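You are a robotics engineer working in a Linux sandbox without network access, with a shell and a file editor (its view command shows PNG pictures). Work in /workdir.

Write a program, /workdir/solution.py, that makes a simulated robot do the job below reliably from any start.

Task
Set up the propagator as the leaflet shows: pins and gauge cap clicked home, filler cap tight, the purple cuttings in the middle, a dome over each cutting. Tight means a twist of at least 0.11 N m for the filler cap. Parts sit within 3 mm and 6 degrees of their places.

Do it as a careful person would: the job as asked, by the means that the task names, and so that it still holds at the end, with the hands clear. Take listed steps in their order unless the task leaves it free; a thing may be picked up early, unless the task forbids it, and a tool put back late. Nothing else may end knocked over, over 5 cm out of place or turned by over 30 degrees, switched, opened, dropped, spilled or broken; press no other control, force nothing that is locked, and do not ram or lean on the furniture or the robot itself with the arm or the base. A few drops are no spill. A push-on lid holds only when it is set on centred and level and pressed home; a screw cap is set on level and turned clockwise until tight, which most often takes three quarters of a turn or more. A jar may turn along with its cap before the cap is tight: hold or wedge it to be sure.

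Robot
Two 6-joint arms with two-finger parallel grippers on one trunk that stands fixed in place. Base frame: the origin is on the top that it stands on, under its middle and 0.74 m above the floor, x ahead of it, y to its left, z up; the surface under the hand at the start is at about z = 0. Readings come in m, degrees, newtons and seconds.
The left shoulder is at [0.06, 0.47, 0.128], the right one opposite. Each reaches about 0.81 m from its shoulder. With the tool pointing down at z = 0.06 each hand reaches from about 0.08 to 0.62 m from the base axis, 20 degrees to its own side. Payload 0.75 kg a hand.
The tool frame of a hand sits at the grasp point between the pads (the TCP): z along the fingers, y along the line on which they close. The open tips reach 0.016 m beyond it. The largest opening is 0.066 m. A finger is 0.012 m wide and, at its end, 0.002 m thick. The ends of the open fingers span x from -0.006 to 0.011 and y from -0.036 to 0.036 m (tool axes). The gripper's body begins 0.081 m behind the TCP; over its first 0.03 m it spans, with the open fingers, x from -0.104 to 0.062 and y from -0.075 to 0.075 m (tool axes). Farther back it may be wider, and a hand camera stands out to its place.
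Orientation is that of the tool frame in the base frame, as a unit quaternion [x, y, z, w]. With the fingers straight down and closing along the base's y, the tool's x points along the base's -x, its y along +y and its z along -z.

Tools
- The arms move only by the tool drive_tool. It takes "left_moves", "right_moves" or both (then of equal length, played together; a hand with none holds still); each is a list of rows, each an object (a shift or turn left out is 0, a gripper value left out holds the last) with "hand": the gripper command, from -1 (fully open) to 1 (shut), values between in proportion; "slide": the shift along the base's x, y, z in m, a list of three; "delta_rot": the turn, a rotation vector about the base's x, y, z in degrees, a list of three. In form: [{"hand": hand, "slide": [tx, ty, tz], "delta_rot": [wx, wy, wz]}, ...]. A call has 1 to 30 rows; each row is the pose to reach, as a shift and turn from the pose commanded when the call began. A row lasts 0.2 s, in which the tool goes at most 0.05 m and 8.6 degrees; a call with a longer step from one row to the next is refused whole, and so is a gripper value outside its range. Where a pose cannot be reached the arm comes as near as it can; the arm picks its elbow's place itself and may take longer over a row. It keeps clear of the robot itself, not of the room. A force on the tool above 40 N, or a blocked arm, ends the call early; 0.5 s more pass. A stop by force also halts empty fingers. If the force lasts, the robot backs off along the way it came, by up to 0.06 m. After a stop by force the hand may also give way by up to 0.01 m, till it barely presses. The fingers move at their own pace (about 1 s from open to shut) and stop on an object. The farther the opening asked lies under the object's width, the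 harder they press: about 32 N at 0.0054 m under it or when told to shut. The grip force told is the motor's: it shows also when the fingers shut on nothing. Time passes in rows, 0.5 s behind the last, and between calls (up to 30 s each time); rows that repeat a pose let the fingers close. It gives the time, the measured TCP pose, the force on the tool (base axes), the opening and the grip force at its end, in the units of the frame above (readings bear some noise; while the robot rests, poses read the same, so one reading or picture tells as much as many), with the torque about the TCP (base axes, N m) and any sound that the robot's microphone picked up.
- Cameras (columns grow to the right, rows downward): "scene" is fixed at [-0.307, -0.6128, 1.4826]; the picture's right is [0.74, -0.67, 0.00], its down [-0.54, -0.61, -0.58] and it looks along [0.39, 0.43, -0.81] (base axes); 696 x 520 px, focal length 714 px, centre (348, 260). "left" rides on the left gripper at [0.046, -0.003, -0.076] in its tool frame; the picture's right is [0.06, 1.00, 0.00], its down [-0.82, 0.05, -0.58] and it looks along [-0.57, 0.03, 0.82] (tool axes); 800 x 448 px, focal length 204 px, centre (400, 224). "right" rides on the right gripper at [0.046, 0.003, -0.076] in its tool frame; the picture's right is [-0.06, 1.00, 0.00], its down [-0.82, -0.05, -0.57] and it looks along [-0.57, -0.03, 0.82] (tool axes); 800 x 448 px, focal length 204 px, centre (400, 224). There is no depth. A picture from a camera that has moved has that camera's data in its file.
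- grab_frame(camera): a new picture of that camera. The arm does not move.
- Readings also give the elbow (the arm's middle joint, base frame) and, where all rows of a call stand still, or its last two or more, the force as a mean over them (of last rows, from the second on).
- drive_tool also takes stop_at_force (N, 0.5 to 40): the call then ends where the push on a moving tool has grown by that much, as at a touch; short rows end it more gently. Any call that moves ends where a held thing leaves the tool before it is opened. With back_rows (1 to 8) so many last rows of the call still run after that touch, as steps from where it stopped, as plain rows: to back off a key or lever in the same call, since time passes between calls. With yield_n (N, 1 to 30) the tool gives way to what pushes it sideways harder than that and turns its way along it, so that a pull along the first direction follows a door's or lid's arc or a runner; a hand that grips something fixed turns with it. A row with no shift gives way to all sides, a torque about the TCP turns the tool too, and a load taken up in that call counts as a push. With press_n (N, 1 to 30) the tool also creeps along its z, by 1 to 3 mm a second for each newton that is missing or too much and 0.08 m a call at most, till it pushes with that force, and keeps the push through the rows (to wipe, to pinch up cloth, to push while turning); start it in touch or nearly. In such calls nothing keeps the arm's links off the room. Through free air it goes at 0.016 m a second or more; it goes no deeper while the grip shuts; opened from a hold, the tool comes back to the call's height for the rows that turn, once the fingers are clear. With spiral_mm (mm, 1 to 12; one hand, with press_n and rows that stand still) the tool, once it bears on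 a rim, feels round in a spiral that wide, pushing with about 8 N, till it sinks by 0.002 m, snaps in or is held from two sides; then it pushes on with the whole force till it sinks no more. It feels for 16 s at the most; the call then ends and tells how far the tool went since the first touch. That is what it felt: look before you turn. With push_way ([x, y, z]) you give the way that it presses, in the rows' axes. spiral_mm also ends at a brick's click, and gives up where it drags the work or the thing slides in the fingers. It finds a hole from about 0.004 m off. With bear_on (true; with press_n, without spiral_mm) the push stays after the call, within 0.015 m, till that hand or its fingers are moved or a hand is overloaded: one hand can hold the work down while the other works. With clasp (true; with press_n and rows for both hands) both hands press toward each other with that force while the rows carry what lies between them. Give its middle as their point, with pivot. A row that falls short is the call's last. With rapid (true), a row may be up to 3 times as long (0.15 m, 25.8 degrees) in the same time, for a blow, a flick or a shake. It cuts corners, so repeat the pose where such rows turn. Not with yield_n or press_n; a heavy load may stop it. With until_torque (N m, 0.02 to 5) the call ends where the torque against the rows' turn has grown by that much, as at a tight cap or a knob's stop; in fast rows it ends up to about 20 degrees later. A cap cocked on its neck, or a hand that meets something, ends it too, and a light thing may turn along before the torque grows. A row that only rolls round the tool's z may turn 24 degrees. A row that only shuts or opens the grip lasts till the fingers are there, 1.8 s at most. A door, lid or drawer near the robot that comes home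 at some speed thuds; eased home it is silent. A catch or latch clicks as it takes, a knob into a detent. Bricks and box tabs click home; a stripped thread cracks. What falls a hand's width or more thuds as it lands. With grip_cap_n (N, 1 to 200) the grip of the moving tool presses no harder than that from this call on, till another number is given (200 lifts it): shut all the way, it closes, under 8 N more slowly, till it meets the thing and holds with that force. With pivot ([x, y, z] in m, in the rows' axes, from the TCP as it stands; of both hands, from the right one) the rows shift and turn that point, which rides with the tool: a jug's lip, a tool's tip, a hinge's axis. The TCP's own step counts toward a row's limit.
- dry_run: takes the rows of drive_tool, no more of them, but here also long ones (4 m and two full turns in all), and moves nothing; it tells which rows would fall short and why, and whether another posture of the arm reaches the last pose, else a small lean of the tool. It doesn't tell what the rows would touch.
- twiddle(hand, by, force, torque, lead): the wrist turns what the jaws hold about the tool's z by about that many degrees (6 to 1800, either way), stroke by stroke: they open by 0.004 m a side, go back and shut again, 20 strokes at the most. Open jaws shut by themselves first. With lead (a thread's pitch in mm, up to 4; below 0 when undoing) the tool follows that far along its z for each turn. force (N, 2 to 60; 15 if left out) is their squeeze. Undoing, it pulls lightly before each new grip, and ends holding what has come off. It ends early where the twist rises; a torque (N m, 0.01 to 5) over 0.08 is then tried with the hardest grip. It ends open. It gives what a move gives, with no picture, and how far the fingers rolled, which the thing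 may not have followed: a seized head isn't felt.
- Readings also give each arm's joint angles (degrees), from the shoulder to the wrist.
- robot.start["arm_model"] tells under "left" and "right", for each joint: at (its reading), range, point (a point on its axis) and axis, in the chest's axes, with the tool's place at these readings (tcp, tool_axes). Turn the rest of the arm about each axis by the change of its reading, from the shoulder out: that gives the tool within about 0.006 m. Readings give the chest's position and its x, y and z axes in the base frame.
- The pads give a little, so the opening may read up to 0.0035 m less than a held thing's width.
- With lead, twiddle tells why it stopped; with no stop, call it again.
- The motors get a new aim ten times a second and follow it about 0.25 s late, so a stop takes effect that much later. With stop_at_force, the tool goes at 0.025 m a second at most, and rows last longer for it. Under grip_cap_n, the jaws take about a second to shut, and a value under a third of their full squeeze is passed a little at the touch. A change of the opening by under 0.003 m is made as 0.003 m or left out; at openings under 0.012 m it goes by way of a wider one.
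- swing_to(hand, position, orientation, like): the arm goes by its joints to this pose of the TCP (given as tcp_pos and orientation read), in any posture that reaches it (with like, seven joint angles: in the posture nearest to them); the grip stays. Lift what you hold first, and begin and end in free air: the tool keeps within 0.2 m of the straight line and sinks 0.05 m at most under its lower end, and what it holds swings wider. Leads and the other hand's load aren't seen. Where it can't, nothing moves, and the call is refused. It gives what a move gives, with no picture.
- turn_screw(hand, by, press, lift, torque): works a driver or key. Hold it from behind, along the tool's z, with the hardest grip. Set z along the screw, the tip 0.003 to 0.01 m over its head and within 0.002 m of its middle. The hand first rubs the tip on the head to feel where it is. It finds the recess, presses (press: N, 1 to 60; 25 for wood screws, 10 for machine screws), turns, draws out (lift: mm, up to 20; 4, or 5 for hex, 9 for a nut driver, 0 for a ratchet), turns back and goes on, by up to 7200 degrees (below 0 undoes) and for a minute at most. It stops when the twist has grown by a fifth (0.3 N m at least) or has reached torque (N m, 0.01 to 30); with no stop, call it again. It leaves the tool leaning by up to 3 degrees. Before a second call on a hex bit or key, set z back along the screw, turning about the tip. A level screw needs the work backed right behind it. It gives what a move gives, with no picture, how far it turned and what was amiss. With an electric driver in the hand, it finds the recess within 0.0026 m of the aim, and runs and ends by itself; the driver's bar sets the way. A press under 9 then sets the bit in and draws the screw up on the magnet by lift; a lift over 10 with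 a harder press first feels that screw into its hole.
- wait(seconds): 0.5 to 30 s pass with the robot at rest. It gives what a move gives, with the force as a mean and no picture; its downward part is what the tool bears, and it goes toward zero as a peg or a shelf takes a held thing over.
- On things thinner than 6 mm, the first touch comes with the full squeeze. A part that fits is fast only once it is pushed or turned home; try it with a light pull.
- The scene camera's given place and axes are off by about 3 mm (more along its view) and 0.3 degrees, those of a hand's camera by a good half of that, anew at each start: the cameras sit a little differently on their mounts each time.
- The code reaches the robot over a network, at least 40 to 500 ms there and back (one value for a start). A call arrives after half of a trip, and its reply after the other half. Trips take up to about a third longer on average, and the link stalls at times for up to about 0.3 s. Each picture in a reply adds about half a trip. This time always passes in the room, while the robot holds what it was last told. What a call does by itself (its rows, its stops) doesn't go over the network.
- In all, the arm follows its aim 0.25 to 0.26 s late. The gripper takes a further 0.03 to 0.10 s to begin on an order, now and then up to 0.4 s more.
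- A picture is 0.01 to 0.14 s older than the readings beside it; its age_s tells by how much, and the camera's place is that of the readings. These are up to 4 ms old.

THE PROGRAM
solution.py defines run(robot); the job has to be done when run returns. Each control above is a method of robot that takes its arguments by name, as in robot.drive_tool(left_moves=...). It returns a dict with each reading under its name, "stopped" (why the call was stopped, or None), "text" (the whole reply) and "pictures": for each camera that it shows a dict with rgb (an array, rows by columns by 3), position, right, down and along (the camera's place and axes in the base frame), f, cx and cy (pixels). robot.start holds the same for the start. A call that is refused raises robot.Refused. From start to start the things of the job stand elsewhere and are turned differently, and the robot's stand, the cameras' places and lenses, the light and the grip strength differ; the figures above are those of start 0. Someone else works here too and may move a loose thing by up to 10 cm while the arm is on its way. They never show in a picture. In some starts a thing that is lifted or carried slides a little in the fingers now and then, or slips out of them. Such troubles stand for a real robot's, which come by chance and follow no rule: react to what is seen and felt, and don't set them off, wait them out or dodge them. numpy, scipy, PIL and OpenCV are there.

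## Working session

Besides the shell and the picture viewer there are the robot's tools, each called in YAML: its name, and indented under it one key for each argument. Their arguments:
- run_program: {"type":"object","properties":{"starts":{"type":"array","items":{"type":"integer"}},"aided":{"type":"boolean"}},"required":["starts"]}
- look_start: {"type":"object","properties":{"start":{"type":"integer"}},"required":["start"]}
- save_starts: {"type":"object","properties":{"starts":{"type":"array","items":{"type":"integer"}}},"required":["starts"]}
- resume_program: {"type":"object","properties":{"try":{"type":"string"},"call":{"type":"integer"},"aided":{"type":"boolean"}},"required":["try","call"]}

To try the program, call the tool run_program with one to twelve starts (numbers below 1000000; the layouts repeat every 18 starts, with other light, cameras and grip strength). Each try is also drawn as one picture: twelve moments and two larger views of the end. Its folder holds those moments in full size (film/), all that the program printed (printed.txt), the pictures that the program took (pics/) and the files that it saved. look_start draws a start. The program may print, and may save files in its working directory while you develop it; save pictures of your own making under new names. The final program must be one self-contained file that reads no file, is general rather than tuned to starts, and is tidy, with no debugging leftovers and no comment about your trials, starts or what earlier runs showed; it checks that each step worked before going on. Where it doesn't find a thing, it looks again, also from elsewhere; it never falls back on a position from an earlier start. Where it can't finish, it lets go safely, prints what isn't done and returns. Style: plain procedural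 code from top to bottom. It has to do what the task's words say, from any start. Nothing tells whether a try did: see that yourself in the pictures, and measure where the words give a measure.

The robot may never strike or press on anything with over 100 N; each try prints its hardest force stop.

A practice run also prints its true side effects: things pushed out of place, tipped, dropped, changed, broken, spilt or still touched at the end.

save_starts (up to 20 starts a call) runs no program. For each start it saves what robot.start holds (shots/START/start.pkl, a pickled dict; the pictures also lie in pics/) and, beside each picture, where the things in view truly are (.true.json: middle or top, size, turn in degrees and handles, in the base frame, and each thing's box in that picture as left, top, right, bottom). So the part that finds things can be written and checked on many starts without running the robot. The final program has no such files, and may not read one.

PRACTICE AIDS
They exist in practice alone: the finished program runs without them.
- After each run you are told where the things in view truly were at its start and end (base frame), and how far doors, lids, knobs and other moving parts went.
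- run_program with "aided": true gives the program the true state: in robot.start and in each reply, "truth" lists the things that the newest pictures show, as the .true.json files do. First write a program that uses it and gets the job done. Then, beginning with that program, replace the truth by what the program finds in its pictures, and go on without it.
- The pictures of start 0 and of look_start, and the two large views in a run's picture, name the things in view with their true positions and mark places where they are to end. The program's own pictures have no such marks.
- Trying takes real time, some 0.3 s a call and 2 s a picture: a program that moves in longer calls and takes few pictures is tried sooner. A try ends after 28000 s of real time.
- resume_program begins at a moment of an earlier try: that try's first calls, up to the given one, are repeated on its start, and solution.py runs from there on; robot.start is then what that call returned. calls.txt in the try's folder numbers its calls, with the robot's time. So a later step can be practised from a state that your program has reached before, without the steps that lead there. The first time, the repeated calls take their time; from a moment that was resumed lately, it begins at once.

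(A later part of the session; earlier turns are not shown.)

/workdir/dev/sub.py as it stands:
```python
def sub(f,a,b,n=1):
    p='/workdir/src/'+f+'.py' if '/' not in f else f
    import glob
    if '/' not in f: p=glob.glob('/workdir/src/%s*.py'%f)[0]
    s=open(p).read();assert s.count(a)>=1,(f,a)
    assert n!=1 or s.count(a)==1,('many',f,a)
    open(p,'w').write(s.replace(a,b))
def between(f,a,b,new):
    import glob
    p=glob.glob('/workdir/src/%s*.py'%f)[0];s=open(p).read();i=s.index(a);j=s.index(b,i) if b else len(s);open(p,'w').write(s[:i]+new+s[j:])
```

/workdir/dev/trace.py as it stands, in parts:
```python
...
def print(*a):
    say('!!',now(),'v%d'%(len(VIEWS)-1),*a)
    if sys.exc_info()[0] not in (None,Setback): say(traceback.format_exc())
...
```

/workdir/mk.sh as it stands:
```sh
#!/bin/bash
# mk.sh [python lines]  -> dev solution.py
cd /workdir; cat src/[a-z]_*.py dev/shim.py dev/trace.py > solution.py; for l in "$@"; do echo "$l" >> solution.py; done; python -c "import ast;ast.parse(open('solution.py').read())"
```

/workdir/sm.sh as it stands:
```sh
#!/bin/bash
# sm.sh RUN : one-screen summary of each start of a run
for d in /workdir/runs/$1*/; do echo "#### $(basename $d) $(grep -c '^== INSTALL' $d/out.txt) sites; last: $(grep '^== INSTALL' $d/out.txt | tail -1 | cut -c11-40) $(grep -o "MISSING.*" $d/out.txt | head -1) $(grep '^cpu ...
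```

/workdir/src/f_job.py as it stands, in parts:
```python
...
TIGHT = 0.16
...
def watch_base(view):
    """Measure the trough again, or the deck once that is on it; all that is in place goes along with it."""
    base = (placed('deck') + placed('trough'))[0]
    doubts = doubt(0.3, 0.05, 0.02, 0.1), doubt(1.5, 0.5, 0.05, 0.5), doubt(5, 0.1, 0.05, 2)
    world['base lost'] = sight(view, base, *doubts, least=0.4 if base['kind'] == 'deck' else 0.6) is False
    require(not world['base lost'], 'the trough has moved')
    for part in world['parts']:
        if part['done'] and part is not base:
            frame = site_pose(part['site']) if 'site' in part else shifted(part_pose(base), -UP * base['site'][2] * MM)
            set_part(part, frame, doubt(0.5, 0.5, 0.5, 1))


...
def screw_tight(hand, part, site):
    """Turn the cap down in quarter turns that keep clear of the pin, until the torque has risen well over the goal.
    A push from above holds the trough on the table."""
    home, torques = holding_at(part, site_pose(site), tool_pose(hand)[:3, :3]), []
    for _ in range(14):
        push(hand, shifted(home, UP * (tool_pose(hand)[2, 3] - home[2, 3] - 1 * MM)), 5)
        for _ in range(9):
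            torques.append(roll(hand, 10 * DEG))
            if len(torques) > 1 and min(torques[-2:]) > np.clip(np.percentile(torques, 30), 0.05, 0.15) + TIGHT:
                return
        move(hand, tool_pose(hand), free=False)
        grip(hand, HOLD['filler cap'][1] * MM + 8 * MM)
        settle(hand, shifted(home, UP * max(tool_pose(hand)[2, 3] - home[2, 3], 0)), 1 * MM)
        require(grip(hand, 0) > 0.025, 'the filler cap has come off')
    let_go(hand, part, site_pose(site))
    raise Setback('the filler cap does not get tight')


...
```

View /workdir/v/a.png

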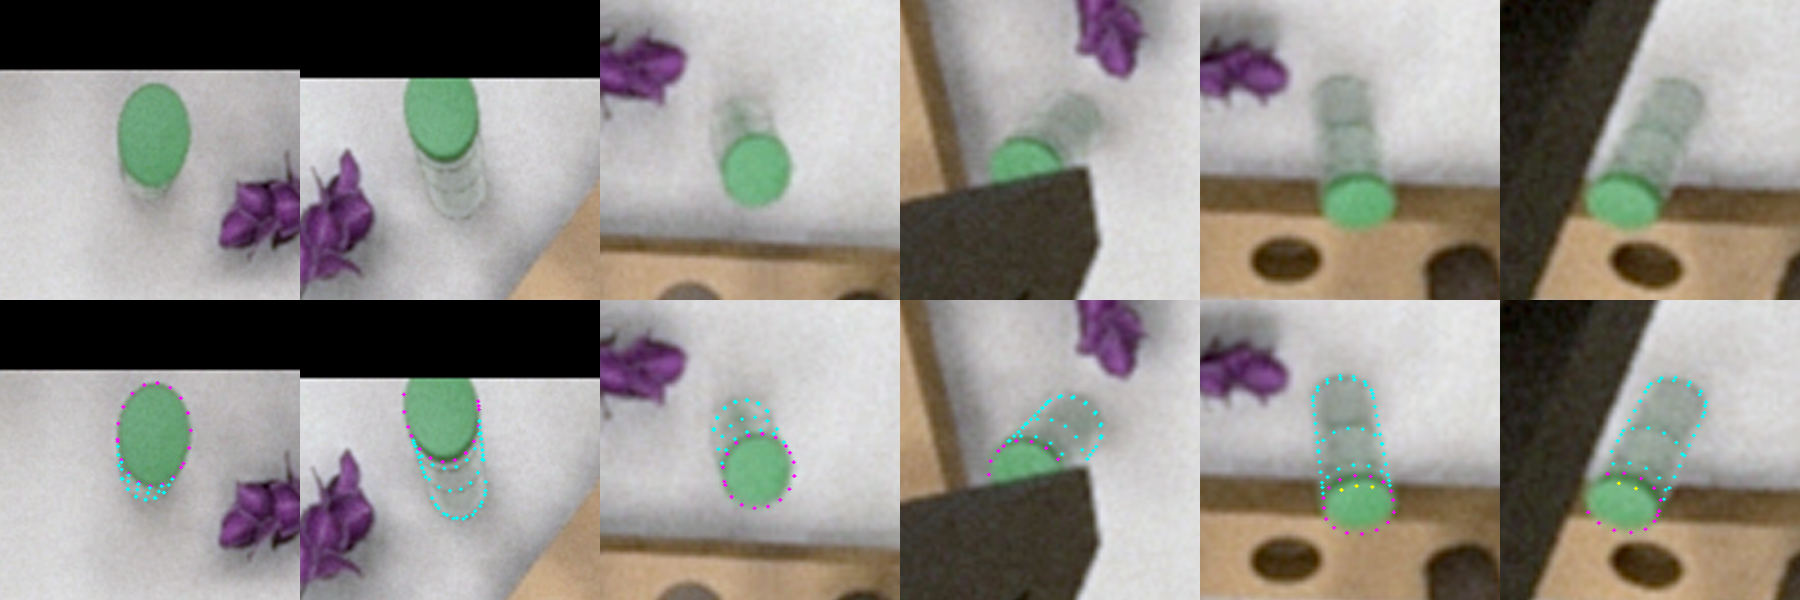

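run_program:
  starts: [36,37,51,59,61,66]

```text
start 36: the program ran to its end; ended at 1819 s after 1126 calls; force stops 0; side effects: none; picture: runs/031_start36/film.png
truly, at the start (base frame, m): propagator trough middle [0.347, 0.169, 0.03], turned -81.0 degrees; propagator deck middle [0.232, 0.192, 0.013], turned -93.0 degrees; wick pot middle [0.104, -0.061, 0.02], turned 175.0 degrees; green cutting middle [0.261, 0.43, 0.055], turned 91.0 degrees; plant dome middle [0.473, 0.252, 0.046], turned 100.0 degrees; wick pot middle [0.529, -0.087, 0.02], turned -14.0 degrees; purple cutting middle [0.093, 0.285, 0.05], turned 18.0 degrees; plant dome middle [0.473, 0.324, 0.046], turned 101.0 degrees; wick pot middle [0.389, -0.066, 0.02], turned 69.0 degrees; purple cutting middle [0.327, 0.431, 0.055], turned -109.0 degrees; plant dome middle [0.468, 0.164, 0.046], turned 0.0 degrees; wick pot middle [0.502, -0.012, 0.02], turned 94.0 degrees; green cutting middle [0.491, 0.393, 0.05], turned -45.0 degrees; plant dome middle [0.457, 0.074, 0.046], turned -59.0 degrees; gauge tube middle [0.483, -0.184, 0.036], turned 71.0 degrees; gauge float middle [0.403, -0.132, 0.048], turned 90.0 degrees
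truly, at the end (base frame, m): propagator trough middle [0.348, 0.169, 0.03], turned -81.0 degrees; propagator deck middle [0.347, 0.169, 0.065], turned -81.0 degrees; wick pot middle [0.362, 0.083, 0.062], turned -176.0 degrees; green cutting middle [0.334, 0.254, 0.096], turned 69.0 degrees; plant dome middle [0.334, 0.254, 0.117], turned 95.0 degrees; wick pot middle [0.352, 0.14, 0.062], turned -49.0 degrees; purple cutting middle [0.352, 0.14, 0.096], turned 27.0 degrees; plant dome middle [0.36, 0.083, 0.117], turned 65.0 degrees; wick pot middle [0.343, 0.197, 0.062], turned 110.0 degrees; purple cutting middle [0.344, 0.197, 0.096], turned -162.0 degrees; plant dome middle [0.343, 0.198, 0.117], turned -21.0 degrees; wick pot middle [0.334, 0.254, 0.062], turned -77.0 degrees; green cutting middle [0.361, 0.083, 0.096], turned -156.0 degrees; plant dome middle [0.351, 0.141, 0.117], turned -65.0 degrees; gauge tube middle [0.368, 0.036, 0.052], turned 171.0 degrees; gauge float middle [0.368, 0.036, 0.063], turned 69.0 degrees
ALL DONE

start 37: the program ran to its end; ended at 1608 s after 1068 calls; force stops 0; side effects: none; picture: runs/031_start37/film.png
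truly, at the start (base frame, m): propagator trough middle [0.339, 0.131, 0.03], turned -93.0 degrees; propagator deck middle [0.246, 0.14, 0.013], turned -91.0 degrees; wick pot middle [0.127, -0.136, 0.02], turned 147.0 degrees; green cutting middle [0.236, 0.37, 0.055], turned 94.0 degrees; plant dome middle [0.473, 0.286, 0.046], turned -129.0 degrees; wick pot middle [0.556, -0.113, 0.02], turned 27.0 degrees; purple cutting middle [0.17, 0.366, 0.055], turned 174.0 degrees; plant dome middle [0.427, 0.206, 0.046], turned 85.0 degrees; wick pot middle [0.26, -0.105, 0.02], turned -178.0 degrees; purple cutting middle [0.302, 0.375, 0.055], turned -106.0 degrees; plant dome middle [0.446, 0.069, 0.046], turned 24.0 degrees; wick pot middle [0.399, -0.141, 0.02], turned 96.0 degrees; green cutting middle [0.448, 0.355, 0.05], turned -76.0 degrees; plant dome middle [0.451, -0.034, 0.046], turned 76.0 degrees; gauge tube middle [0.184, 0.114, 0.036], turned 111.0 degrees; gauge float middle [0.346, -0.211, 0.048], turned 89.0 degrees
truly, at the end (base frame, m): propagator trough middle [0.338, 0.132, 0.03], turned -93.0 degrees; propagator deck middle [0.338, 0.132, 0.065], turned -93.0 degrees; wick pot middle [0.333, 0.045, 0.062], turned -20.0 degrees; green cutting middle [0.333, 0.044, 0.096], turned 31.0 degrees; plant dome middle [0.333, 0.044, 0.117], turned -162.0 degrees; wick pot middle [0.337, 0.103, 0.062], turned 24.0 degrees; purple cutting middle [0.337, 0.103, 0.096], turned -83.0 degrees; plant dome middle [0.343, 0.218, 0.117], turned 81.0 degrees; wick pot middle [0.343, 0.218, 0.062], turned 165.0 degrees; purple cutting middle [0.341, 0.16, 0.096], turned -169.0 degrees; plant dome middle [0.34, 0.16, 0.117], turned 21.0 degrees; wick pot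 middle [0.34, 0.16, 0.062], turned 4.0 degrees; green cutting middle [0.344, 0.218, 0.096], turned -64.0 degrees; plant dome middle [0.337, 0.103, 0.117], turned 73.0 degrees; gauge tube middle [0.33, -0.002, 0.052], turned 122.0 degrees; gauge float middle [0.33, -0.003, 0.063], turned 146.0 degrees
ALL DONE

start 51: the program ran to its end; ended at 1677 s after 1153 calls; force stops 0; side effects: none; picture: runs/031_start51/film.png
truly, at the start (base frame, m): propagator trough middle [0.316, 0.303, 0.03], turned -90.0 degrees; propagator deck middle [0.23, 0.302, 0.013], turned -90.0 degrees; wick pot middle [0.449, 0.225, 0.02], turned 113.0 degrees; green cutting middle [0.313, 0.527, 0.055], turned 88.0 degrees; plant dome middle [0.468, 0.404, 0.046], turned 84.0 degrees; wick pot middle [0.543, -0.104, 0.02], turned -62.0 degrees; purple cutting middle [0.205, 0.607, 0.05], turned -86.0 degrees; plant dome middle [0.432, 0.313, 0.046], turned -62.0 degrees; wick pot middle [0.127, -0.031, 0.02], turned 144.0 degrees; purple cutting middle [0.429, 0.563, 0.05], turned 25.0 degrees; plant dome middle [0.185, 0.055, 0.046], turned 133.0 degrees; wick pot middle [0.47, 0.095, 0.02], turned -9.0 degrees; green cutting middle [0.458, 0.462, 0.05], turned 96.0 degrees; plant dome middle [0.582, 0.051, 0.046], turned 152.0 degrees; gauge tube middle [0.343, -0.081, 0.036], turned -59.0 degrees; gauge float middle [0.414, -0.029, 0.048], turned 90.0 degrees
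truly, at the end (base frame, m): propagator trough middle [0.316, 0.303, 0.03], turned -90.0 degrees; propagator deck middle [0.316, 0.303, 0.065], turned -90.0 degrees; wick pot middle [0.316, 0.39, 0.062], turned 82.0 degrees; green cutting middle [0.316, 0.391, 0.096], turned 13.0 degrees; plant dome middle [0.316, 0.332, 0.117], turned 69.0 degrees; wick pot middle [0.316, 0.216, 0.062], turned -62.0 degrees; purple cutting middle [0.316, 0.273, 0.096], turned 152.0 degrees; plant dome middle [0.315, 0.39, 0.117], turned -62.0 degrees; wick pot middle [0.315, 0.274, 0.062], turned 175.0 degrees; purple cutting middle [0.316, 0.332, 0.096], turned -125.0 degrees; plant dome middle [0.316, 0.273, 0.117], turned 177.0 degrees; wick pot middle [0.316, 0.331, 0.062], turned -24.0 degrees; green cutting middle [0.315, 0.215, 0.096], turned 79.0 degrees; plant dome middle [0.316, 0.216, 0.117], turned -13.0 degrees; gauge tube middle [0.315, 0.169, 0.052], turned -89.0 degrees; gauge float middle [0.314, 0.169, 0.063], turned 133.0 degrees
ALL DONE

start 59: the program ran to its end; ended at 1786 s after 1042 calls; force stops 0; side effects: none; picture: runs/031_start59/film.png
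truly, at the start (base frame, m): propagator trough middle [0.349, 0.14, 0.03], turned -93.0 degrees; propagator deck middle [0.232, 0.157, 0.013], turned 89.0 degrees; wick pot middle [0.336, -0.094, 0.02], turned -57.0 degrees; green cutting middle [0.31, 0.378, 0.055], turned 90.0 degrees; plant dome middle [0.482, 0.231, 0.046], turned 97.0 degrees; wick pot middle [0.481, -0.079, 0.02], turned -87.0 degrees; purple cutting middle [0.244, 0.378, 0.055], turned 170.0 degrees; plant dome middle [0.506, 0.464, 0.046], turned -35.0 degrees; wick pot middle [0.391, -0.261, 0.02], turned 160.0 degrees; purple cutting middle [0.376, 0.378, 0.055], turned -110.0 degrees; plant dome middle [0.471, 0.09, 0.046], turned -53.0 degrees; wick pot middle [0.474, -0.225, 0.02], turned -76.0 degrees; green cutting middle [0.442, 0.378, 0.055], turned -30.0 degrees; plant dome middle [0.464, 0.003, 0.046], turned 88.0 degrees; gauge tube middle [0.068, -0.049, 0.036], turned -168.0 degrees; gauge float middle [0.34, -0.184, 0.048], turned 88.0 degrees
truly, at the end (base frame, m): propagator trough middle [0.349, 0.14, 0.03], turned -93.0 degrees; propagator deck middle [0.349, 0.14, 0.065], turned -93.0 degrees; wick pot middle [0.353, 0.227, 0.062], turned -77.0 degrees; green cutting middle [0.354, 0.227, 0.096], turned 70.0 degrees; plant dome middle [0.353, 0.227, 0.117], turned 94.0 degrees; wick pot middle [0.351, 0.169, 0.062], turned -116.0 degrees; purple cutting middle [0.347, 0.111, 0.096], turned 166.0 degrees; plant dome middle [0.344, 0.053, 0.117], turned -83.0 degrees; wick pot middle [0.345, 0.054, 0.062], turned 39.0 degrees; purple cutting middle [0.351, 0.168, 0.096], turned -175.0 degrees; plant dome middle [0.351, 0.169, 0.117], turned -57.0 degrees; wick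 pot middle [0.347, 0.112, 0.062], turned -100.0 degrees; green cutting middle [0.345, 0.053, 0.096], turned -108.0 degrees; plant dome middle [0.347, 0.112, 0.117], turned 85.0 degrees; gauge tube middle [0.341, 0.007, 0.052], turned -115.0 degrees; gauge float middle [0.341, 0.007, 0.063], turned 141.0 degrees
ALL DONE

start 61: the program ran to its end; ended at 1675 s after 1152 calls; force stops 0; side effects: none; picture: runs/031_start61/film.png
truly, at the start (base frame, m): propagator trough middle [0.322, 0.149, 0.03], turned -87.0 degrees; propagator deck middle [0.238, 0.138, 0.013], turned -90.0 degrees; wick pot middle [0.101, -0.07, 0.02], turned -32.0 degrees; green cutting middle [0.31, 0.378, 0.055], turned 90.0 degrees; plant dome middle [0.468, 0.297, 0.046], turned -170.0 degrees; wick pot middle [0.373, -0.11, 0.02], turned 20.0 degrees; purple cutting middle [0.165, 0.256, 0.05], turned 150.0 degrees; plant dome middle [0.411, 0.204, 0.046], turned 133.0 degrees; wick pot middle [0.366, -0.261, 0.02], turned -78.0 degrees; purple cutting middle [0.376, 0.378, 0.055], turned -110.0 degrees; plant dome middle [0.46, 0.095, 0.046], turned -100.0 degrees; wick pot middle [0.527, -0.149, 0.02], turned 51.0 degrees; green cutting middle [0.404, 0.278, 0.05], turned 17.0 degrees; plant dome middle [0.463, -0.006, 0.046], turned 112.0 degrees; gauge tube middle [0.255, -0.092, 0.036], turned 85.0 degrees; gauge float middle [0.403, -0.182, 0.048], turned 90.0 degrees
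truly, at the end (base frame, m): propagator trough middle [0.322, 0.149, 0.03], turned -88.0 degrees; propagator deck middle [0.322, 0.149, 0.065], turned -88.0 degrees; wick pot middle [0.32, 0.178, 0.062], turned 151.0 degrees; green cutting middle [0.327, 0.061, 0.096], turned 47.0 degrees; plant dome middle [0.327, 0.062, 0.117], turned 166.0 degrees; wick pot middle [0.317, 0.235, 0.062], turned 128.0 degrees; purple cutting middle [0.32, 0.178, 0.096], turned 138.0 degrees; plant dome middle [0.318, 0.236, 0.117], turned 121.0 degrees; wick pot middle [0.326, 0.062, 0.062], turned 166.0 degrees; purple cutting middle [0.323, 0.12, 0.096], turned 177.0 degrees; plant dome middle [0.321, 0.177, 0.117], turned -97.0 degrees; wick pot middle [0.323, 0.12, 0.062], turned 54.0 degrees; green cutting middle [0.318, 0.236, 0.096], turned -11.0 degrees; plant dome middle [0.323, 0.12, 0.117], turned 99.0 degrees; gauge tube middle [0.327, 0.015, 0.052], turned 74.0 degrees; gauge float middle [0.327, 0.016, 0.063], turned 178.0 degrees
ALL DONE

start 66: the program ran to its end; ended at 1571 s after 1114 calls; force stops 0; side effects: none; picture: runs/031_start66/film.png
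truly, at the start (base frame, m): propagator trough middle [0.344, 0.16, 0.03], turned -91.0 degrees; propagator deck middle [0.249, 0.053, 0.013], turned 87.0 degrees; wick pot middle [0.486, -0.253, 0.02], turned 90.0 degrees; green cutting middle [0.31, 0.378, 0.055], turned 90.0 degrees; plant dome middle [0.448, 0.27, 0.046], turned -151.0 degrees; wick pot middle [0.044, -0.121, 0.02], turned -6.0 degrees; purple cutting middle [0.244, 0.378, 0.055], turned 170.0 degrees; plant dome middle [0.444, 0.186, 0.046], turned 175.0 degrees; wick pot middle [0.421, -0.113, 0.02], turned 94.0 degrees; purple cutting middle [0.376, 0.378, 0.055], turned -110.0 degrees; plant dome middle [0.422, 0.095, 0.046], turned 93.0 degrees; wick pot middle [0.561, -0.21, 0.02], turned -62.0 degrees; green cutting middle [0.542, 0.391, 0.05], turned 39.0 degrees; plant dome middle [0.486, 0.006, 0.046], turned 131.0 degrees; gauge tube middle [0.412, -0.03, 0.036], turned -132.0 degrees; gauge float middle [0.418, -0.188, 0.048], turned 87.0 degrees
truly, at the end (base frame, m): propagator trough middle [0.345, 0.16, 0.03], turned -91.0 degrees; propagator deck middle [0.345, 0.16, 0.065], turned -91.0 degrees; wick pot middle [0.343, 0.073, 0.062], turned -90.0 degrees; green cutting middle [0.347, 0.247, 0.096], turned 72.0 degrees; plant dome middle [0.346, 0.247, 0.117], turned -151.0 degrees; wick pot middle [0.346, 0.188, 0.062], turned 39.0 degrees; purple cutting middle [0.344, 0.131, 0.096], turned 128.0 degrees; plant dome middle [0.346, 0.188, 0.117], turned 159.0 degrees; wick pot middle [0.346, 0.247, 0.062], turned 4.0 degrees; purple cutting middle [0.346, 0.188, 0.096], turned 115.0 degrees; plant dome middle [0.343, 0.131, 0.117], turned 93.0 degrees; wick pot middle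 [0.344, 0.131, 0.062], turned -13.0 degrees; green cutting middle [0.343, 0.073, 0.096], turned 24.0 degrees; plant dome middle [0.342, 0.073, 0.117], turned 115.0 degrees; gauge tube middle [0.343, 0.026, 0.052], turned -177.0 degrees; deck pin middle [0.342, -0.006, 0.065], turned -168.0 degrees
ALL DONE
```

```bash
cd /workdir; ./sm.sh 031 10; tail -qn1 runs/031*/printed.txt
```

```text
#### 031_start36 19 sites; last:  ('dome', 87, 18.6) MISSING [] cpu 157.86
  BLOCKED 450 [0.6, 1.7, 0.0]
  BLOCKED 468 [-3.6, -4.3, -4.3]
#### 031_start37 19 sites; last:  ('dome', 87, 18.6) MISSING [] cpu 162.43
  BLOCKED 258 [0.0, -0.4, -2.2]
  BLOCKED 277 [-1.4, 3.2, -0.7]
#### 031_start51 19 sites; last:  ('dome', 87, 18.6) MISSING [] cpu 173.82
!! 1058 v186 the trough has moved; trying again
#### 031_start59 19 sites; last:  ('dome', 87, 18.6) MISSING [] cpu 154.07
  LEG 540 right [-2.54 20.  ]
#### 031_start61 19 sites; last:  ('dome', 87, 18.6) MISSING [] cpu 178.18
  BLOCKED 227 [-1.8, 2.0, -1.7]
  BLOCKED 249 [1.6, -3.7, -3.1]
!! 635 v111 the pot is not where it was; trying again
#### 031_start66 19 sites; last:  ('dome', 87, 18.6) MISSING [] cpu 166.87
  BLOCKED 256 [0.7, -2.2, -2.9]
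ALL DONE
ALL DONE
ALL DONE
ALL DONE
ALL DONE
ALL DONE
```

View /workdir/runs/031_start61/film.png

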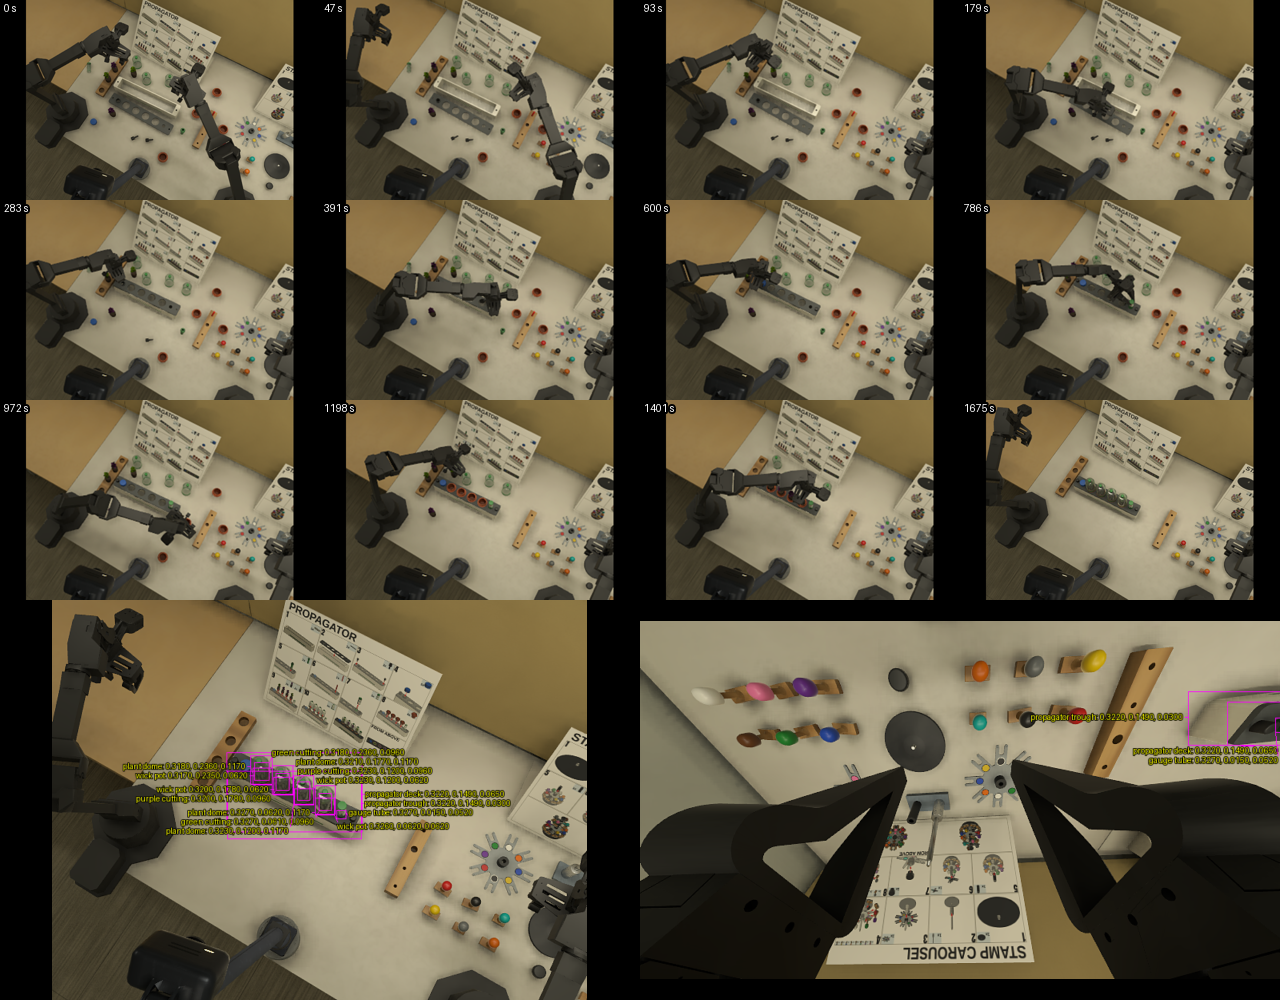

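```bash
cd /workdir; grep -B8 -A8 '^!!' runs/031_start51/out.txt | cut -c1-170; grep -h "screwed" runs/03[01]*/out.txt; grep -c "heard: snap" runs/031*/out.txt; grep -h "no snap" runs/03*/out.txt; grep -h "MISFIT" runs/031*/out.txt | sed -e 's/[][]/ /g' | awk '{k=$4; n=NF; a=$(n-2);b=$(n-1);c=$n; if(b<0)b=-b; if(a>A[k])A[k]=a; if(b>B[k])B[k]=b; if(c>C[k])C[k]=c} END{for(k in A)print k,A[k],B[k],C[k]}'; cd dev; python show.py 031_start51 2 950 185:deck,dome 186:deck,dome
```

```text
PLAN 1025 v180 dome@[174  78  46] left take yaw-75 tilt0 put yaw-45 tilt0 
  shut 12.8 13.6
  lined 1047 v184 [ 0.34  0.05 78.07]
  lower [ 0.  0. 18.] off [ 0.27  0.16 19.63]
  v185 see deck [0.43, 0.43, 0.43, 0.43]  [ 0.1 -0.2 -0. ] [ 0.  0. -0.]
  lined 1054 v185 [-0.14 -0.08 19.27]
  lower [0. 0. 1.] off [ 0.25  0.55 -0.62]
  v186 see deck [0.36, 0.36, 0.37, 0.38] FAIL [0. 0. 0.] [0. 0. 0.]
!! 1058 v186 the trough has moved; trying again
end_share 0.59
end_share 0.55
SEARCH 1082 v192 dome {}
cpu find_parts 1.81
  after search ['dome@[318 389 117]', 'dome@[318 331 117]', 'dome@[318 273 117]', 'dome@[174  76  45]'] []
PLAN 1097 v196 dome@[174  76  45] left take yaw-45 tilt0 put yaw-15 tilt0 
  shut 12.8 10.9
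  lined 1119 v200 [-0.4  -0.44 79.2 ]
  screwed 55 0.02 [0.05, 0.01, 0.1, 0.17, 0.27, 0.32]
  screwed 54 0.06 [0.12, 0.1, 0.03, 0.13, 0.22, 0.27]
  screwed 55 0.05 [0.05, 0.01, 0.06, 0.15, 0.22, 0.37]
  screwed 56 0.06 [0.08, 0.07, 0.12, 0.22, 0.25, 0.36]
  screwed 57 0.01 [0.09, 0.15, 0.25, 0.19, 0.29, 0.28]
  screwed 54 0.03 [0.1, 0.03, 0.06, 0.08, 0.22, 0.3]
  screwed 55 0.04 [0.03, 0.08, 0.09, 0.15, 0.28, 0.44]
  screwed 57 0.04 [0.13, 0.19, 0.27, 0.2, 0.32, 0.42]
  screwed 56 0.05 [0.01, 0.16, 0.16, 0.2, 0.39, 0.47]
  screwed 57 0.04 [0.07, 0.19, 0.19, 0.2, 0.33, 0.41]
  screwed 58 0.02 [0.13, 0.19, 0.29, 0.18, 0.46, 0.49]
  screwed 55 0.01 [-0.01, -0.01, 0.06, 0.21, 0.27, 0.36]
runs/031_start36/out.txt:3
runs/031_start37/out.txt:3
runs/031_start51/out.txt:3
runs/031_start59/out.txt:3
runs/031_start61/out.txt:3
runs/031_start66/out.txt:3
gauge 1.86 0.74 1.23
cutting 0.03 0.96 0.98
pot 1.5 1.44 0.68
tube 0.79 0.53 0.52
pin 0.93 0.75 1.96
deck 0.9 0.48 0.19
filler 0.57 0.96 1.39
dome 2.24 0.98 1.69
float 0.52 0.49 1.11
```

View /workdir/v/a.png

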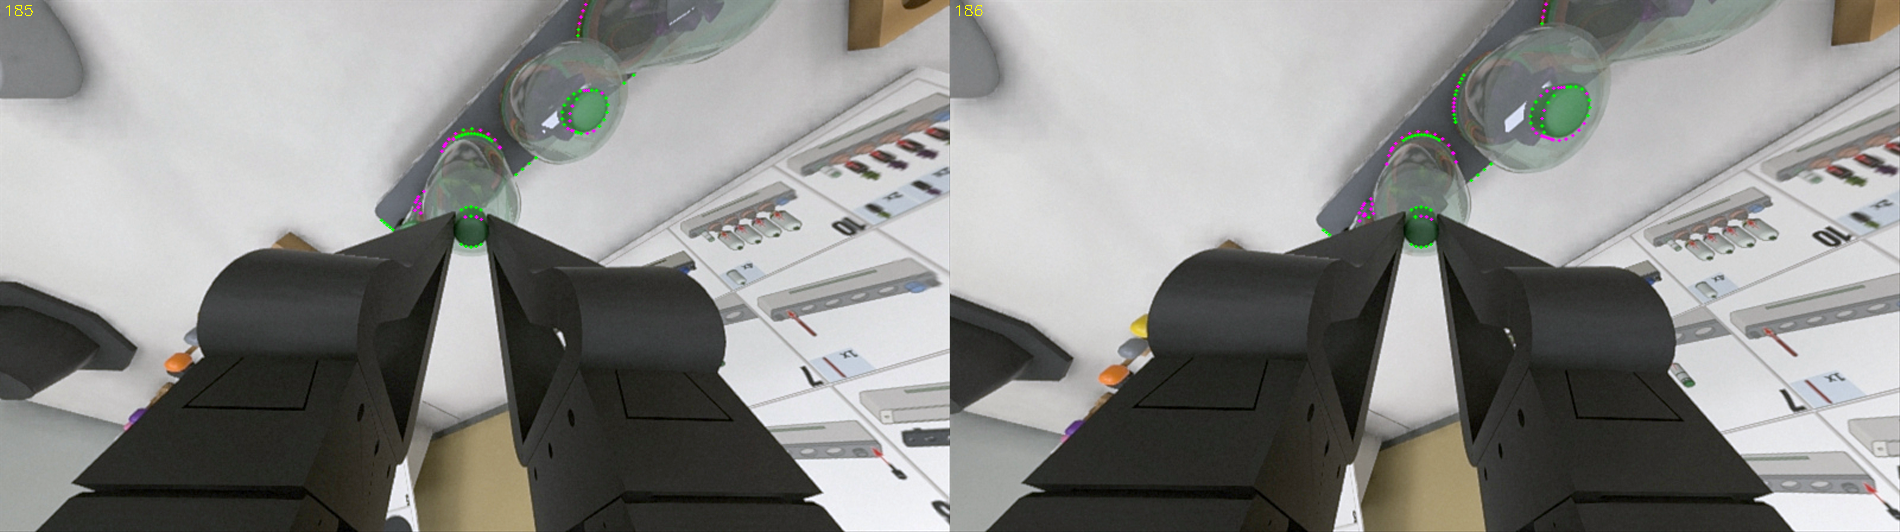

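```bash
cd /workdir; ls -d runs/0{2,3}*/ | wc -l; grep -l "left the tool\|slipped out" runs/*/out.txt | tr '\n' ' '; echo; for f in $(grep -l "left the tool" runs/0{2,3}*/out.txt); do echo "## $f"; grep -B3 -A9 "left the tool" $f | grep "PLAN\|left the tool\|after search\|heard" | cut -c1-200; done; grep -h "heard" runs/0{27,28,29,30,31}*/out.txt | sed 's/.*heard//' | sort | uniq -c
```

```text
42
runs/028_start26/out.txt runs/029_start30/out.txt runs/030_start36/out.txt runs/030_start49/out.txt 
## runs/028_start26/out.txt
   [1007 drive_tool] stopped in row 15 (left hand): the held thing left the tool; the commanded pose is now the measured one
  after search ['dome@[473 398  46]', 'dome@[284 187 116]', 'dome@[434  69  46]', 'dome@[407 236  23] ax[-0.25  0.97 -0.  ]'] []
PLAN 1025 v189 dome@[434  69  46] left take yaw-44 tilt14 put yaw-24 tilt14 
## runs/029_start30/out.txt
PLAN 922 v154 pot@[180  -2  20] left take yaw-75 tilt0 put yaw-60 tilt0 
   [935 drive_tool] stopped in row 3 (left hand): the held thing left the tool; the commanded pose is now the measured one
  after search ['pot@[347 252  62]', 'pot@[ 489 -249   20]', 'pot@[346 193  63]', 'pot@[187  -2  19]'] []
PLAN 954 v160 pot@[187  -2  19] left take yaw-45 tilt0 put yaw-90 tilt0 
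## runs/030_start36/out.txt
PLAN 1534 v285 pot@[526 -89  20] right take yaw-89 tilt41 put yaw-141 tilt42 
   [1549 drive_tool] stopped in row 1 (right hand): the held thing left the tool; the commanded pose is now the measured one
  after search ['pot@[104 -61  20]', 'pot@[335 254  62]', 'pot@[343 197  63]', 'pot@[ 524 -100   20]'] []
PLAN 1568 v291 pot@[ 524 -100   20] right take yaw14 tilt15 put yaw75 tilt15 via [ 0.204  0.038 -0.   ]
## runs/030_start49/out.txt
PLAN 93 v28 deck@[195 133  13] left take yaw176 tilt0 put yaw0 tilt0 
   [110 drive_tool] stopped in row 4 (left hand): the held thing left the tool; the commanded pose is now the measured one
  after search ['deck@[189 138  13]'] ['dome']
PLAN 129 v35 deck@[189 138  13] left take yaw-7 tilt0 put yaw-179 tilt0 
     85 : snap
      2 : thud
```

```bash
cd /workdir/dev; cp -r ../src ../src_031; cat > p5.py <<'E'
from sub import *
sub('f_',"least=0.4 if base['kind'] == 'deck' else 0.6) is False","least=0.33 if base['kind'] == 'deck' else 0.6) is False")
sub('f_','''            if len(torques) > 1 and min(torques[-2:]) > np.clip(np.percentile(torques, 30), 0.05, 0.15) + TIGHT:
                return
''','''            if len(torques) > 1 and min(torques[-2:]) > np.clip(np.percentile(torques, 30), 0.05, 0.15) + TIGHT:
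                print(f'the filler cap is tight: {torques[-1]:.2f} N m after {10 * len(torques)} degrees')
                return
''')
E
python p5.py; grep -n "screw" trace.py shim.py | head; cd ..; ./mk.sh
```

```text
trace.py:49:wrap('screw_tight',None,lambda r,*a:say('  screwed',len(TQ),np.round(np.percentile(TQ,30),2),TQ[-6:]))
```

run_program:
  starts: [38,39,40,42,44,63]

```text
start 38: the program ran to its end; ended at 1588 s after 1018 calls; force stops 0; side effects: none; picture: runs/032_start38/film.png
truly, at the start (base frame, m): propagator trough middle [0.295, 0.138, 0.03], turned -89.0 degrees; propagator deck middle [0.193, 0.123, 0.013], turned -88.0 degrees; wick pot middle [0.081, 0.196, 0.02], turned -66.0 degrees; green cutting middle [0.249, 0.382, 0.055], turned 90.0 degrees; plant dome middle [0.4, 0.253, 0.046], turned 109.0 degrees; wick pot middle [0.38, -0.1, 0.02], turned 103.0 degrees; purple cutting middle [0.233, 0.495, 0.05], turned 146.0 degrees; plant dome middle [0.377, 0.181, 0.046], turned 90.0 degrees; wick pot middle [0.487, -0.242, 0.02], turned 117.0 degrees; purple cutting middle [0.315, 0.383, 0.055], turned -110.0 degrees; plant dome middle [0.443, 0.167, 0.046], turned -8.0 degrees; wick pot middle [0.416, 0.001, 0.02], turned -47.0 degrees; green cutting middle [0.451, 0.437, 0.05], turned -125.0 degrees; plant dome middle [0.397, 0.076, 0.046], turned -3.0 degrees; gauge tube middle [0.369, -0.268, 0.036], turned -88.0 degrees; gauge float middle [0.353, -0.182, 0.048], turned 90.0 degrees
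truly, at the end (base frame, m): propagator trough middle [0.295, 0.138, 0.03], turned -89.0 degrees; propagator deck middle [0.295, 0.139, 0.065], turned -89.0 degrees; wick pot middle [0.293, 0.225, 0.062], turned -79.0 degrees; green cutting middle [0.293, 0.224, 0.096], turned 63.0 degrees; plant dome middle [0.294, 0.167, 0.117], turned 81.0 degrees; wick pot middle [0.296, 0.109, 0.062], turned 75.0 degrees; purple cutting middle [0.296, 0.109, 0.096], turned 57.0 degrees; plant dome middle [0.293, 0.225, 0.117], turned 93.0 degrees; wick pot middle [0.297, 0.051, 0.062], turned 179.0 degrees; purple cutting middle [0.293, 0.167, 0.096], turned -172.0 degrees; plant dome middle [0.297, 0.051, 0.117], turned -21.0 degrees; wick pot middle [0.293, 0.167, 0.062], turned 147.0 degrees; green cutting middle [0.298, 0.05, 0.096], turned 147.0 degrees; plant dome middle [0.296, 0.11, 0.117], turned -16.0 degrees; gauge tube middle [0.298, 0.005, 0.052], turned -67.0 degrees; gauge float middle [0.298, 0.005, 0.063], turned 172.0 degrees
ALL DONE

start 39: the program ran to its end; ended at 2666 s after 3337 calls; force stops 0; side effects: none; picture: runs/032_start39/film.png
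truly, at the start (base frame, m): propagator trough middle [0.329, 0.196, 0.03], turned -87.0 degrees; propagator deck middle [0.207, 0.195, 0.013], turned -92.0 degrees; wick pot middle [0.431, 0.107, 0.02], turned -37.0 degrees; green cutting middle [0.321, 0.443, 0.055], turned 87.0 degrees; plant dome middle [0.418, 0.329, 0.046], turned -70.0 degrees; wick pot middle [0.164, -0.04, 0.02], turned -133.0 degrees; purple cutting middle [0.183, 0.446, 0.05], turned 136.0 degrees; plant dome middle [0.447, 0.213, 0.046], turned -177.0 degrees; wick pot middle [0.457, -0.203, 0.02], turned 40.0 degrees; purple cutting middle [0.387, 0.44, 0.055], turned -113.0 degrees; plant dome middle [0.527, -0.117, 0.046], turned -99.0 degrees; wick pot middle [0.332, -0.051, 0.02], turned -32.0 degrees; green cutting middle [0.453, 0.437, 0.055], turned -33.0 degrees; plant dome middle [0.476, -0.018, 0.046], turned -96.0 degrees; gauge tube middle [0.379, -0.202, 0.036], turned 8.0 degrees; gauge float middle [0.403, -0.132, 0.048], turned 90.0 degrees
truly, at the end (base frame, m): propagator trough middle [0.329, 0.196, 0.03], turned -87.0 degrees; propagator deck middle [0.329, 0.196, 0.065], turned -87.0 degrees; wick pot middle [0.324, 0.283, 0.062], turned -64.0 degrees; green cutting middle [0.324, 0.283, 0.096], turned 74.0 degrees; plant dome middle [0.418, 0.329, 0.046], turned -70.0 degrees; wick pot middle [0.329, 0.167, 0.062], turned -100.0 degrees; purple cutting middle [0.183, 0.446, 0.05], turned 136.0 degrees; plant dome middle [0.447, 0.213, 0.046], turned -177.0 degrees; wick pot middle [0.333, 0.108, 0.062], turned 56.0 degrees; purple cutting middle [0.328, 0.224, 0.096], turned 175.0 degrees; plant dome middle [0.527, -0.117, 0.046], turned -99.0 degrees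; wick pot middle [0.327, 0.224, 0.062], turned -14.0 degrees; green cutting middle [0.453, 0.437, 0.055], turned -33.0 degrees; plant dome middle [0.476, -0.018, 0.046], turned -96.0 degrees; gauge tube middle [0.334, 0.062, 0.052], turned 98.0 degrees; gauge float middle [0.334, 0.063, 0.063], turned 140.0 degrees

start 40: the program ran to its end; ended at 1915 s after 1303 calls; force stops 0; side effects: none; picture: runs/032_start40/film.png
truly, at the start (base frame, m): propagator trough middle [0.347, 0.113, 0.03], turned -90.0 degrees; propagator deck middle [0.247, 0.132, 0.013], turned -93.0 degrees; wick pot middle [0.157, -0.111, 0.02], turned -46.0 degrees; green cutting middle [0.269, 0.418, 0.055], turned 87.0 degrees; plant dome middle [0.494, 0.287, 0.046], turned 95.0 degrees; wick pot middle [0.258, -0.103, 0.02], turned -73.0 degrees; purple cutting middle [0.204, 0.422, 0.055], turned 167.0 degrees; plant dome middle [0.493, 0.161, 0.046], turned 97.0 degrees; wick pot middle [0.507, -0.239, 0.02], turned 162.0 degrees; purple cutting middle [0.335, 0.415, 0.055], turned -113.0 degrees; plant dome middle [0.484, 0.094, 0.046], turned -5.0 degrees; wick pot middle [0.447, -0.086, 0.02], turned -165.0 degrees; green cutting middle [0.401, 0.411, 0.055], turned -33.0 degrees; plant dome middle [0.427, 0.015, 0.046], turned 102.0 degrees; gauge tube middle [0.512, -0.003, 0.036], turned 83.0 degrees; gauge float middle [0.415, -0.177, 0.048], turned 88.0 degrees
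truly, at the end (base frame, m): propagator trough middle [0.347, 0.113, 0.03], turned -90.0 degrees; propagator deck middle [0.347, 0.113, 0.065], turned -90.0 degrees; wick pot middle [0.347, 0.084, 0.062], turned -36.0 degrees; green cutting middle [0.346, 0.026, 0.096], turned 11.0 degrees; plant dome middle [0.494, 0.287, 0.046], turned 95.0 degrees; wick pot middle [0.347, 0.143, 0.062], turned -104.0 degrees; purple cutting middle [0.347, 0.084, 0.096], turned 107.0 degrees; plant dome middle [0.348, 0.2, 0.117], turned 83.0 degrees; wick pot middle [0.347, 0.026, 0.062], turned -135.0 degrees; purple cutting middle [0.347, 0.143, 0.096], turned -174.0 degrees; plant dome middle [0.347, 0.142, 0.117], turned -5.0 degrees; wick pot middle [0.347, 0.201, 0.062], turned -114.0 degrees; green cutting middle [0.348, 0.201, 0.096], turned -3.0 degrees; plant dome middle [0.346, 0.084, 0.117], turned 120.0 degrees; gauge tube middle [0.348, -0.02, 0.052], turned 50.0 degrees; gauge float middle [0.348, -0.021, 0.063], turned 133.0 degrees

start 42: the program ran to its end; ended at 1744 s after 1110 calls; force stops 0; side effects: none; picture: runs/032_start42/film.png
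truly, at the start (base frame, m): propagator trough middle [0.345, 0.189, 0.03], turned -86.0 degrees; propagator deck middle [0.161, 0.152, 0.013], turned -90.0 degrees; wick pot middle [0.57, -0.125, 0.02], turned -38.0 degrees; green cutting middle [0.359, 0.417, 0.055], turned 93.0 degrees; plant dome middle [0.479, 0.3, 0.046], turned -7.0 degrees; wick pot middle [0.246, 0.01, 0.02], turned 162.0 degrees; purple cutting middle [0.293, 0.414, 0.055], turned 173.0 degrees; plant dome middle [0.459, 0.225, 0.046], turned -140.0 degrees; wick pot middle [0.414, -0.048, 0.02], turned 17.0 degrees; purple cutting middle [0.425, 0.421, 0.055], turned -107.0 degrees; plant dome middle [0.454, 0.146, 0.046], turned 90.0 degrees; wick pot middle [0.486, -0.038, 0.02], turned 175.0 degrees; green cutting middle [0.491, 0.425, 0.055], turned -27.0 degrees; plant dome middle [0.438, 0.053, 0.046], turned 5.0 degrees; gauge tube middle [0.44, -0.218, 0.036], turned 164.0 degrees; gauge float middle [0.381, -0.135, 0.048], turned 97.0 degrees
truly, at the end (base frame, m): propagator trough middle [0.345, 0.189, 0.03], turned -86.0 degrees; propagator deck middle [0.345, 0.188, 0.065], turned -86.0 degrees; wick pot middle [0.35, 0.102, 0.062], turned 72.0 degrees; green cutting middle [0.34, 0.276, 0.096], turned 67.0 degrees; plant dome middle [0.35, 0.101, 0.117], turned -48.0 degrees; wick pot middle [0.347, 0.16, 0.062], turned -164.0 degrees; purple cutting middle [0.344, 0.218, 0.096], turned 11.0 degrees; plant dome middle [0.339, 0.275, 0.117], turned -136.0 degrees; wick pot middle [0.34, 0.276, 0.062], turned 21.0 degrees; purple cutting middle [0.348, 0.16, 0.096], turned -163.0 degrees; plant dome middle [0.343, 0.219, 0.117], turned 94.0 degrees; wick pot middle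 [0.343, 0.218, 0.062], turned 118.0 degrees; green cutting middle [0.35, 0.101, 0.096], turned -68.0 degrees; plant dome middle [0.347, 0.16, 0.117], turned 24.0 degrees; gauge tube middle [0.353, 0.055, 0.052], turned -178.0 degrees; gauge float middle [0.353, 0.055, 0.063], turned 146.0 degrees
ALL DONE

start 44: the program ran to its end; ended at 1628 s after 1120 calls; force stops 0; side effects: none; picture: runs/032_start44/film.png
truly, at the start (base frame, m): propagator trough middle [0.29, 0.099, 0.03], turned -85.0 degrees; propagator deck middle [0.188, 0.138, 0.013], turned -90.0 degrees; wick pot middle [0.082, 0.069, 0.02], turned 39.0 degrees; green cutting middle [0.254, 0.36, 0.055], turned 90.0 degrees; plant dome middle [0.473, 0.396, 0.046], turned 85.0 degrees; wick pot middle [0.063, -0.203, 0.02], turned 32.0 degrees; purple cutting middle [0.026, 0.318, 0.05], turned 174.0 degrees; plant dome middle [0.402, 0.262, 0.046], turned -27.0 degrees; wick pot middle [0.135, -0.105, 0.02], turned -23.0 degrees; purple cutting middle [0.262, 0.444, 0.015], turned 95.0 degrees; plant dome middle [0.426, 0.154, 0.046], turned -55.0 degrees; wick pot middle [0.43, -0.044, 0.02], turned -176.0 degrees; green cutting middle [0.386, 0.361, 0.055], turned -30.0 degrees; plant dome middle [0.433, 0.067, 0.046], turned 14.0 degrees; gauge tube middle [0.486, -0.12, 0.036], turned -8.0 degrees; gauge float middle [0.341, -0.179, 0.048], turned 102.0 degrees
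truly, at the end (base frame, m): propagator trough middle [0.29, 0.098, 0.03], turned -85.0 degrees; propagator deck middle [0.291, 0.099, 0.065], turned -85.0 degrees; wick pot middle [0.283, 0.185, 0.062], turned 75.0 degrees; green cutting middle [0.284, 0.185, 0.096], turned 51.0 degrees; plant dome middle [0.299, 0.013, 0.117], turned 30.0 degrees; wick pot middle [0.299, 0.012, 0.062], turned 82.0 degrees; purple cutting middle [0.293, 0.068, 0.096], turned -151.0 degrees; plant dome middle [0.283, 0.185, 0.117], turned -51.0 degrees; wick pot middle [0.294, 0.069, 0.062], turned -3.0 degrees; purple cutting middle [0.288, 0.127, 0.096], turned -24.0 degrees; plant dome middle [0.294, 0.069, 0.117], turned -79.0 degrees; wick pot middle [0.288, 0.127, 0.062], turned 153.0 degrees; green cutting middle [0.299, 0.012, 0.096], turned -98.0 degrees; plant dome middle [0.288, 0.128, 0.117], turned -26.0 degrees; gauge tube middle [0.303, -0.034, 0.052], turned 73.0 degrees; gauge float middle [0.304, -0.034, 0.063], turned 92.0 degrees
ALL DONE

start 63: the program ran to its end; ended at 1574 s after 1062 calls; force stops 0; side effects: none; picture: runs/032_start63/film.png
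truly, at the start (base frame, m): propagator trough middle [0.283, 0.138, 0.03], turned -90.0 degrees; propagator deck middle [0.195, 0.13, 0.013], turned -93.0 degrees; wick pot middle [0.112, -0.264, 0.02], turned 10.0 degrees; green cutting middle [0.26, 0.378, 0.055], turned 90.0 degrees; plant dome middle [0.364, 0.17, 0.046], turned 153.0 degrees; wick pot middle [0.263, -0.106, 0.02], turned -79.0 degrees; purple cutting middle [0.069, 0.322, 0.05], turned -56.0 degrees; plant dome middle [0.439, 0.18, 0.046], turned 169.0 degrees; wick pot middle [0.499, -0.174, 0.02], turned 48.0 degrees; purple cutting middle [0.326, 0.378, 0.055], turned -110.0 degrees; plant dome middle [0.415, 0.083, 0.046], turned 113.0 degrees; wick pot middle [0.036, -0.128, 0.02], turned -93.0 degrees; green cutting middle [0.391, 0.247, 0.05], turned -168.0 degrees; plant dome middle [0.4, -0.057, 0.046], turned -180.0 degrees; gauge tube middle [0.397, -0.134, 0.036], turned 30.0 degrees; gauge float middle [0.363, -0.206, 0.048], turned 93.0 degrees
truly, at the end (base frame, m): propagator trough middle [0.283, 0.137, 0.03], turned -90.0 degrees; propagator deck middle [0.283, 0.137, 0.065], turned -90.0 degrees; wick pot middle [0.283, 0.05, 0.062], turned -8.0 degrees; green cutting middle [0.283, 0.05, 0.096], turned 30.0 degrees; plant dome middle [0.282, 0.224, 0.117], turned 154.0 degrees; wick pot middle [0.282, 0.224, 0.062], turned -64.0 degrees; purple cutting middle [0.284, 0.107, 0.096], turned -41.0 degrees; plant dome middle [0.283, 0.108, 0.117], turned 140.0 degrees; wick pot middle [0.283, 0.107, 0.062], turned 108.0 degrees; purple cutting middle [0.283, 0.165, 0.096], turned 174.0 degrees; plant dome middle [0.282, 0.165, 0.117], turned 98.0 degrees; wick pot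 middle [0.283, 0.165, 0.062], turned -44.0 degrees; green cutting middle [0.282, 0.223, 0.096], turned 178.0 degrees; plant dome middle [0.283, 0.051, 0.117], turned -180.0 degrees; gauge tube middle [0.282, 0.004, 0.052], turned 123.0 degrees; gauge float middle [0.282, 0.004, 0.063], turned 63.0 degrees
ALL DONE
```

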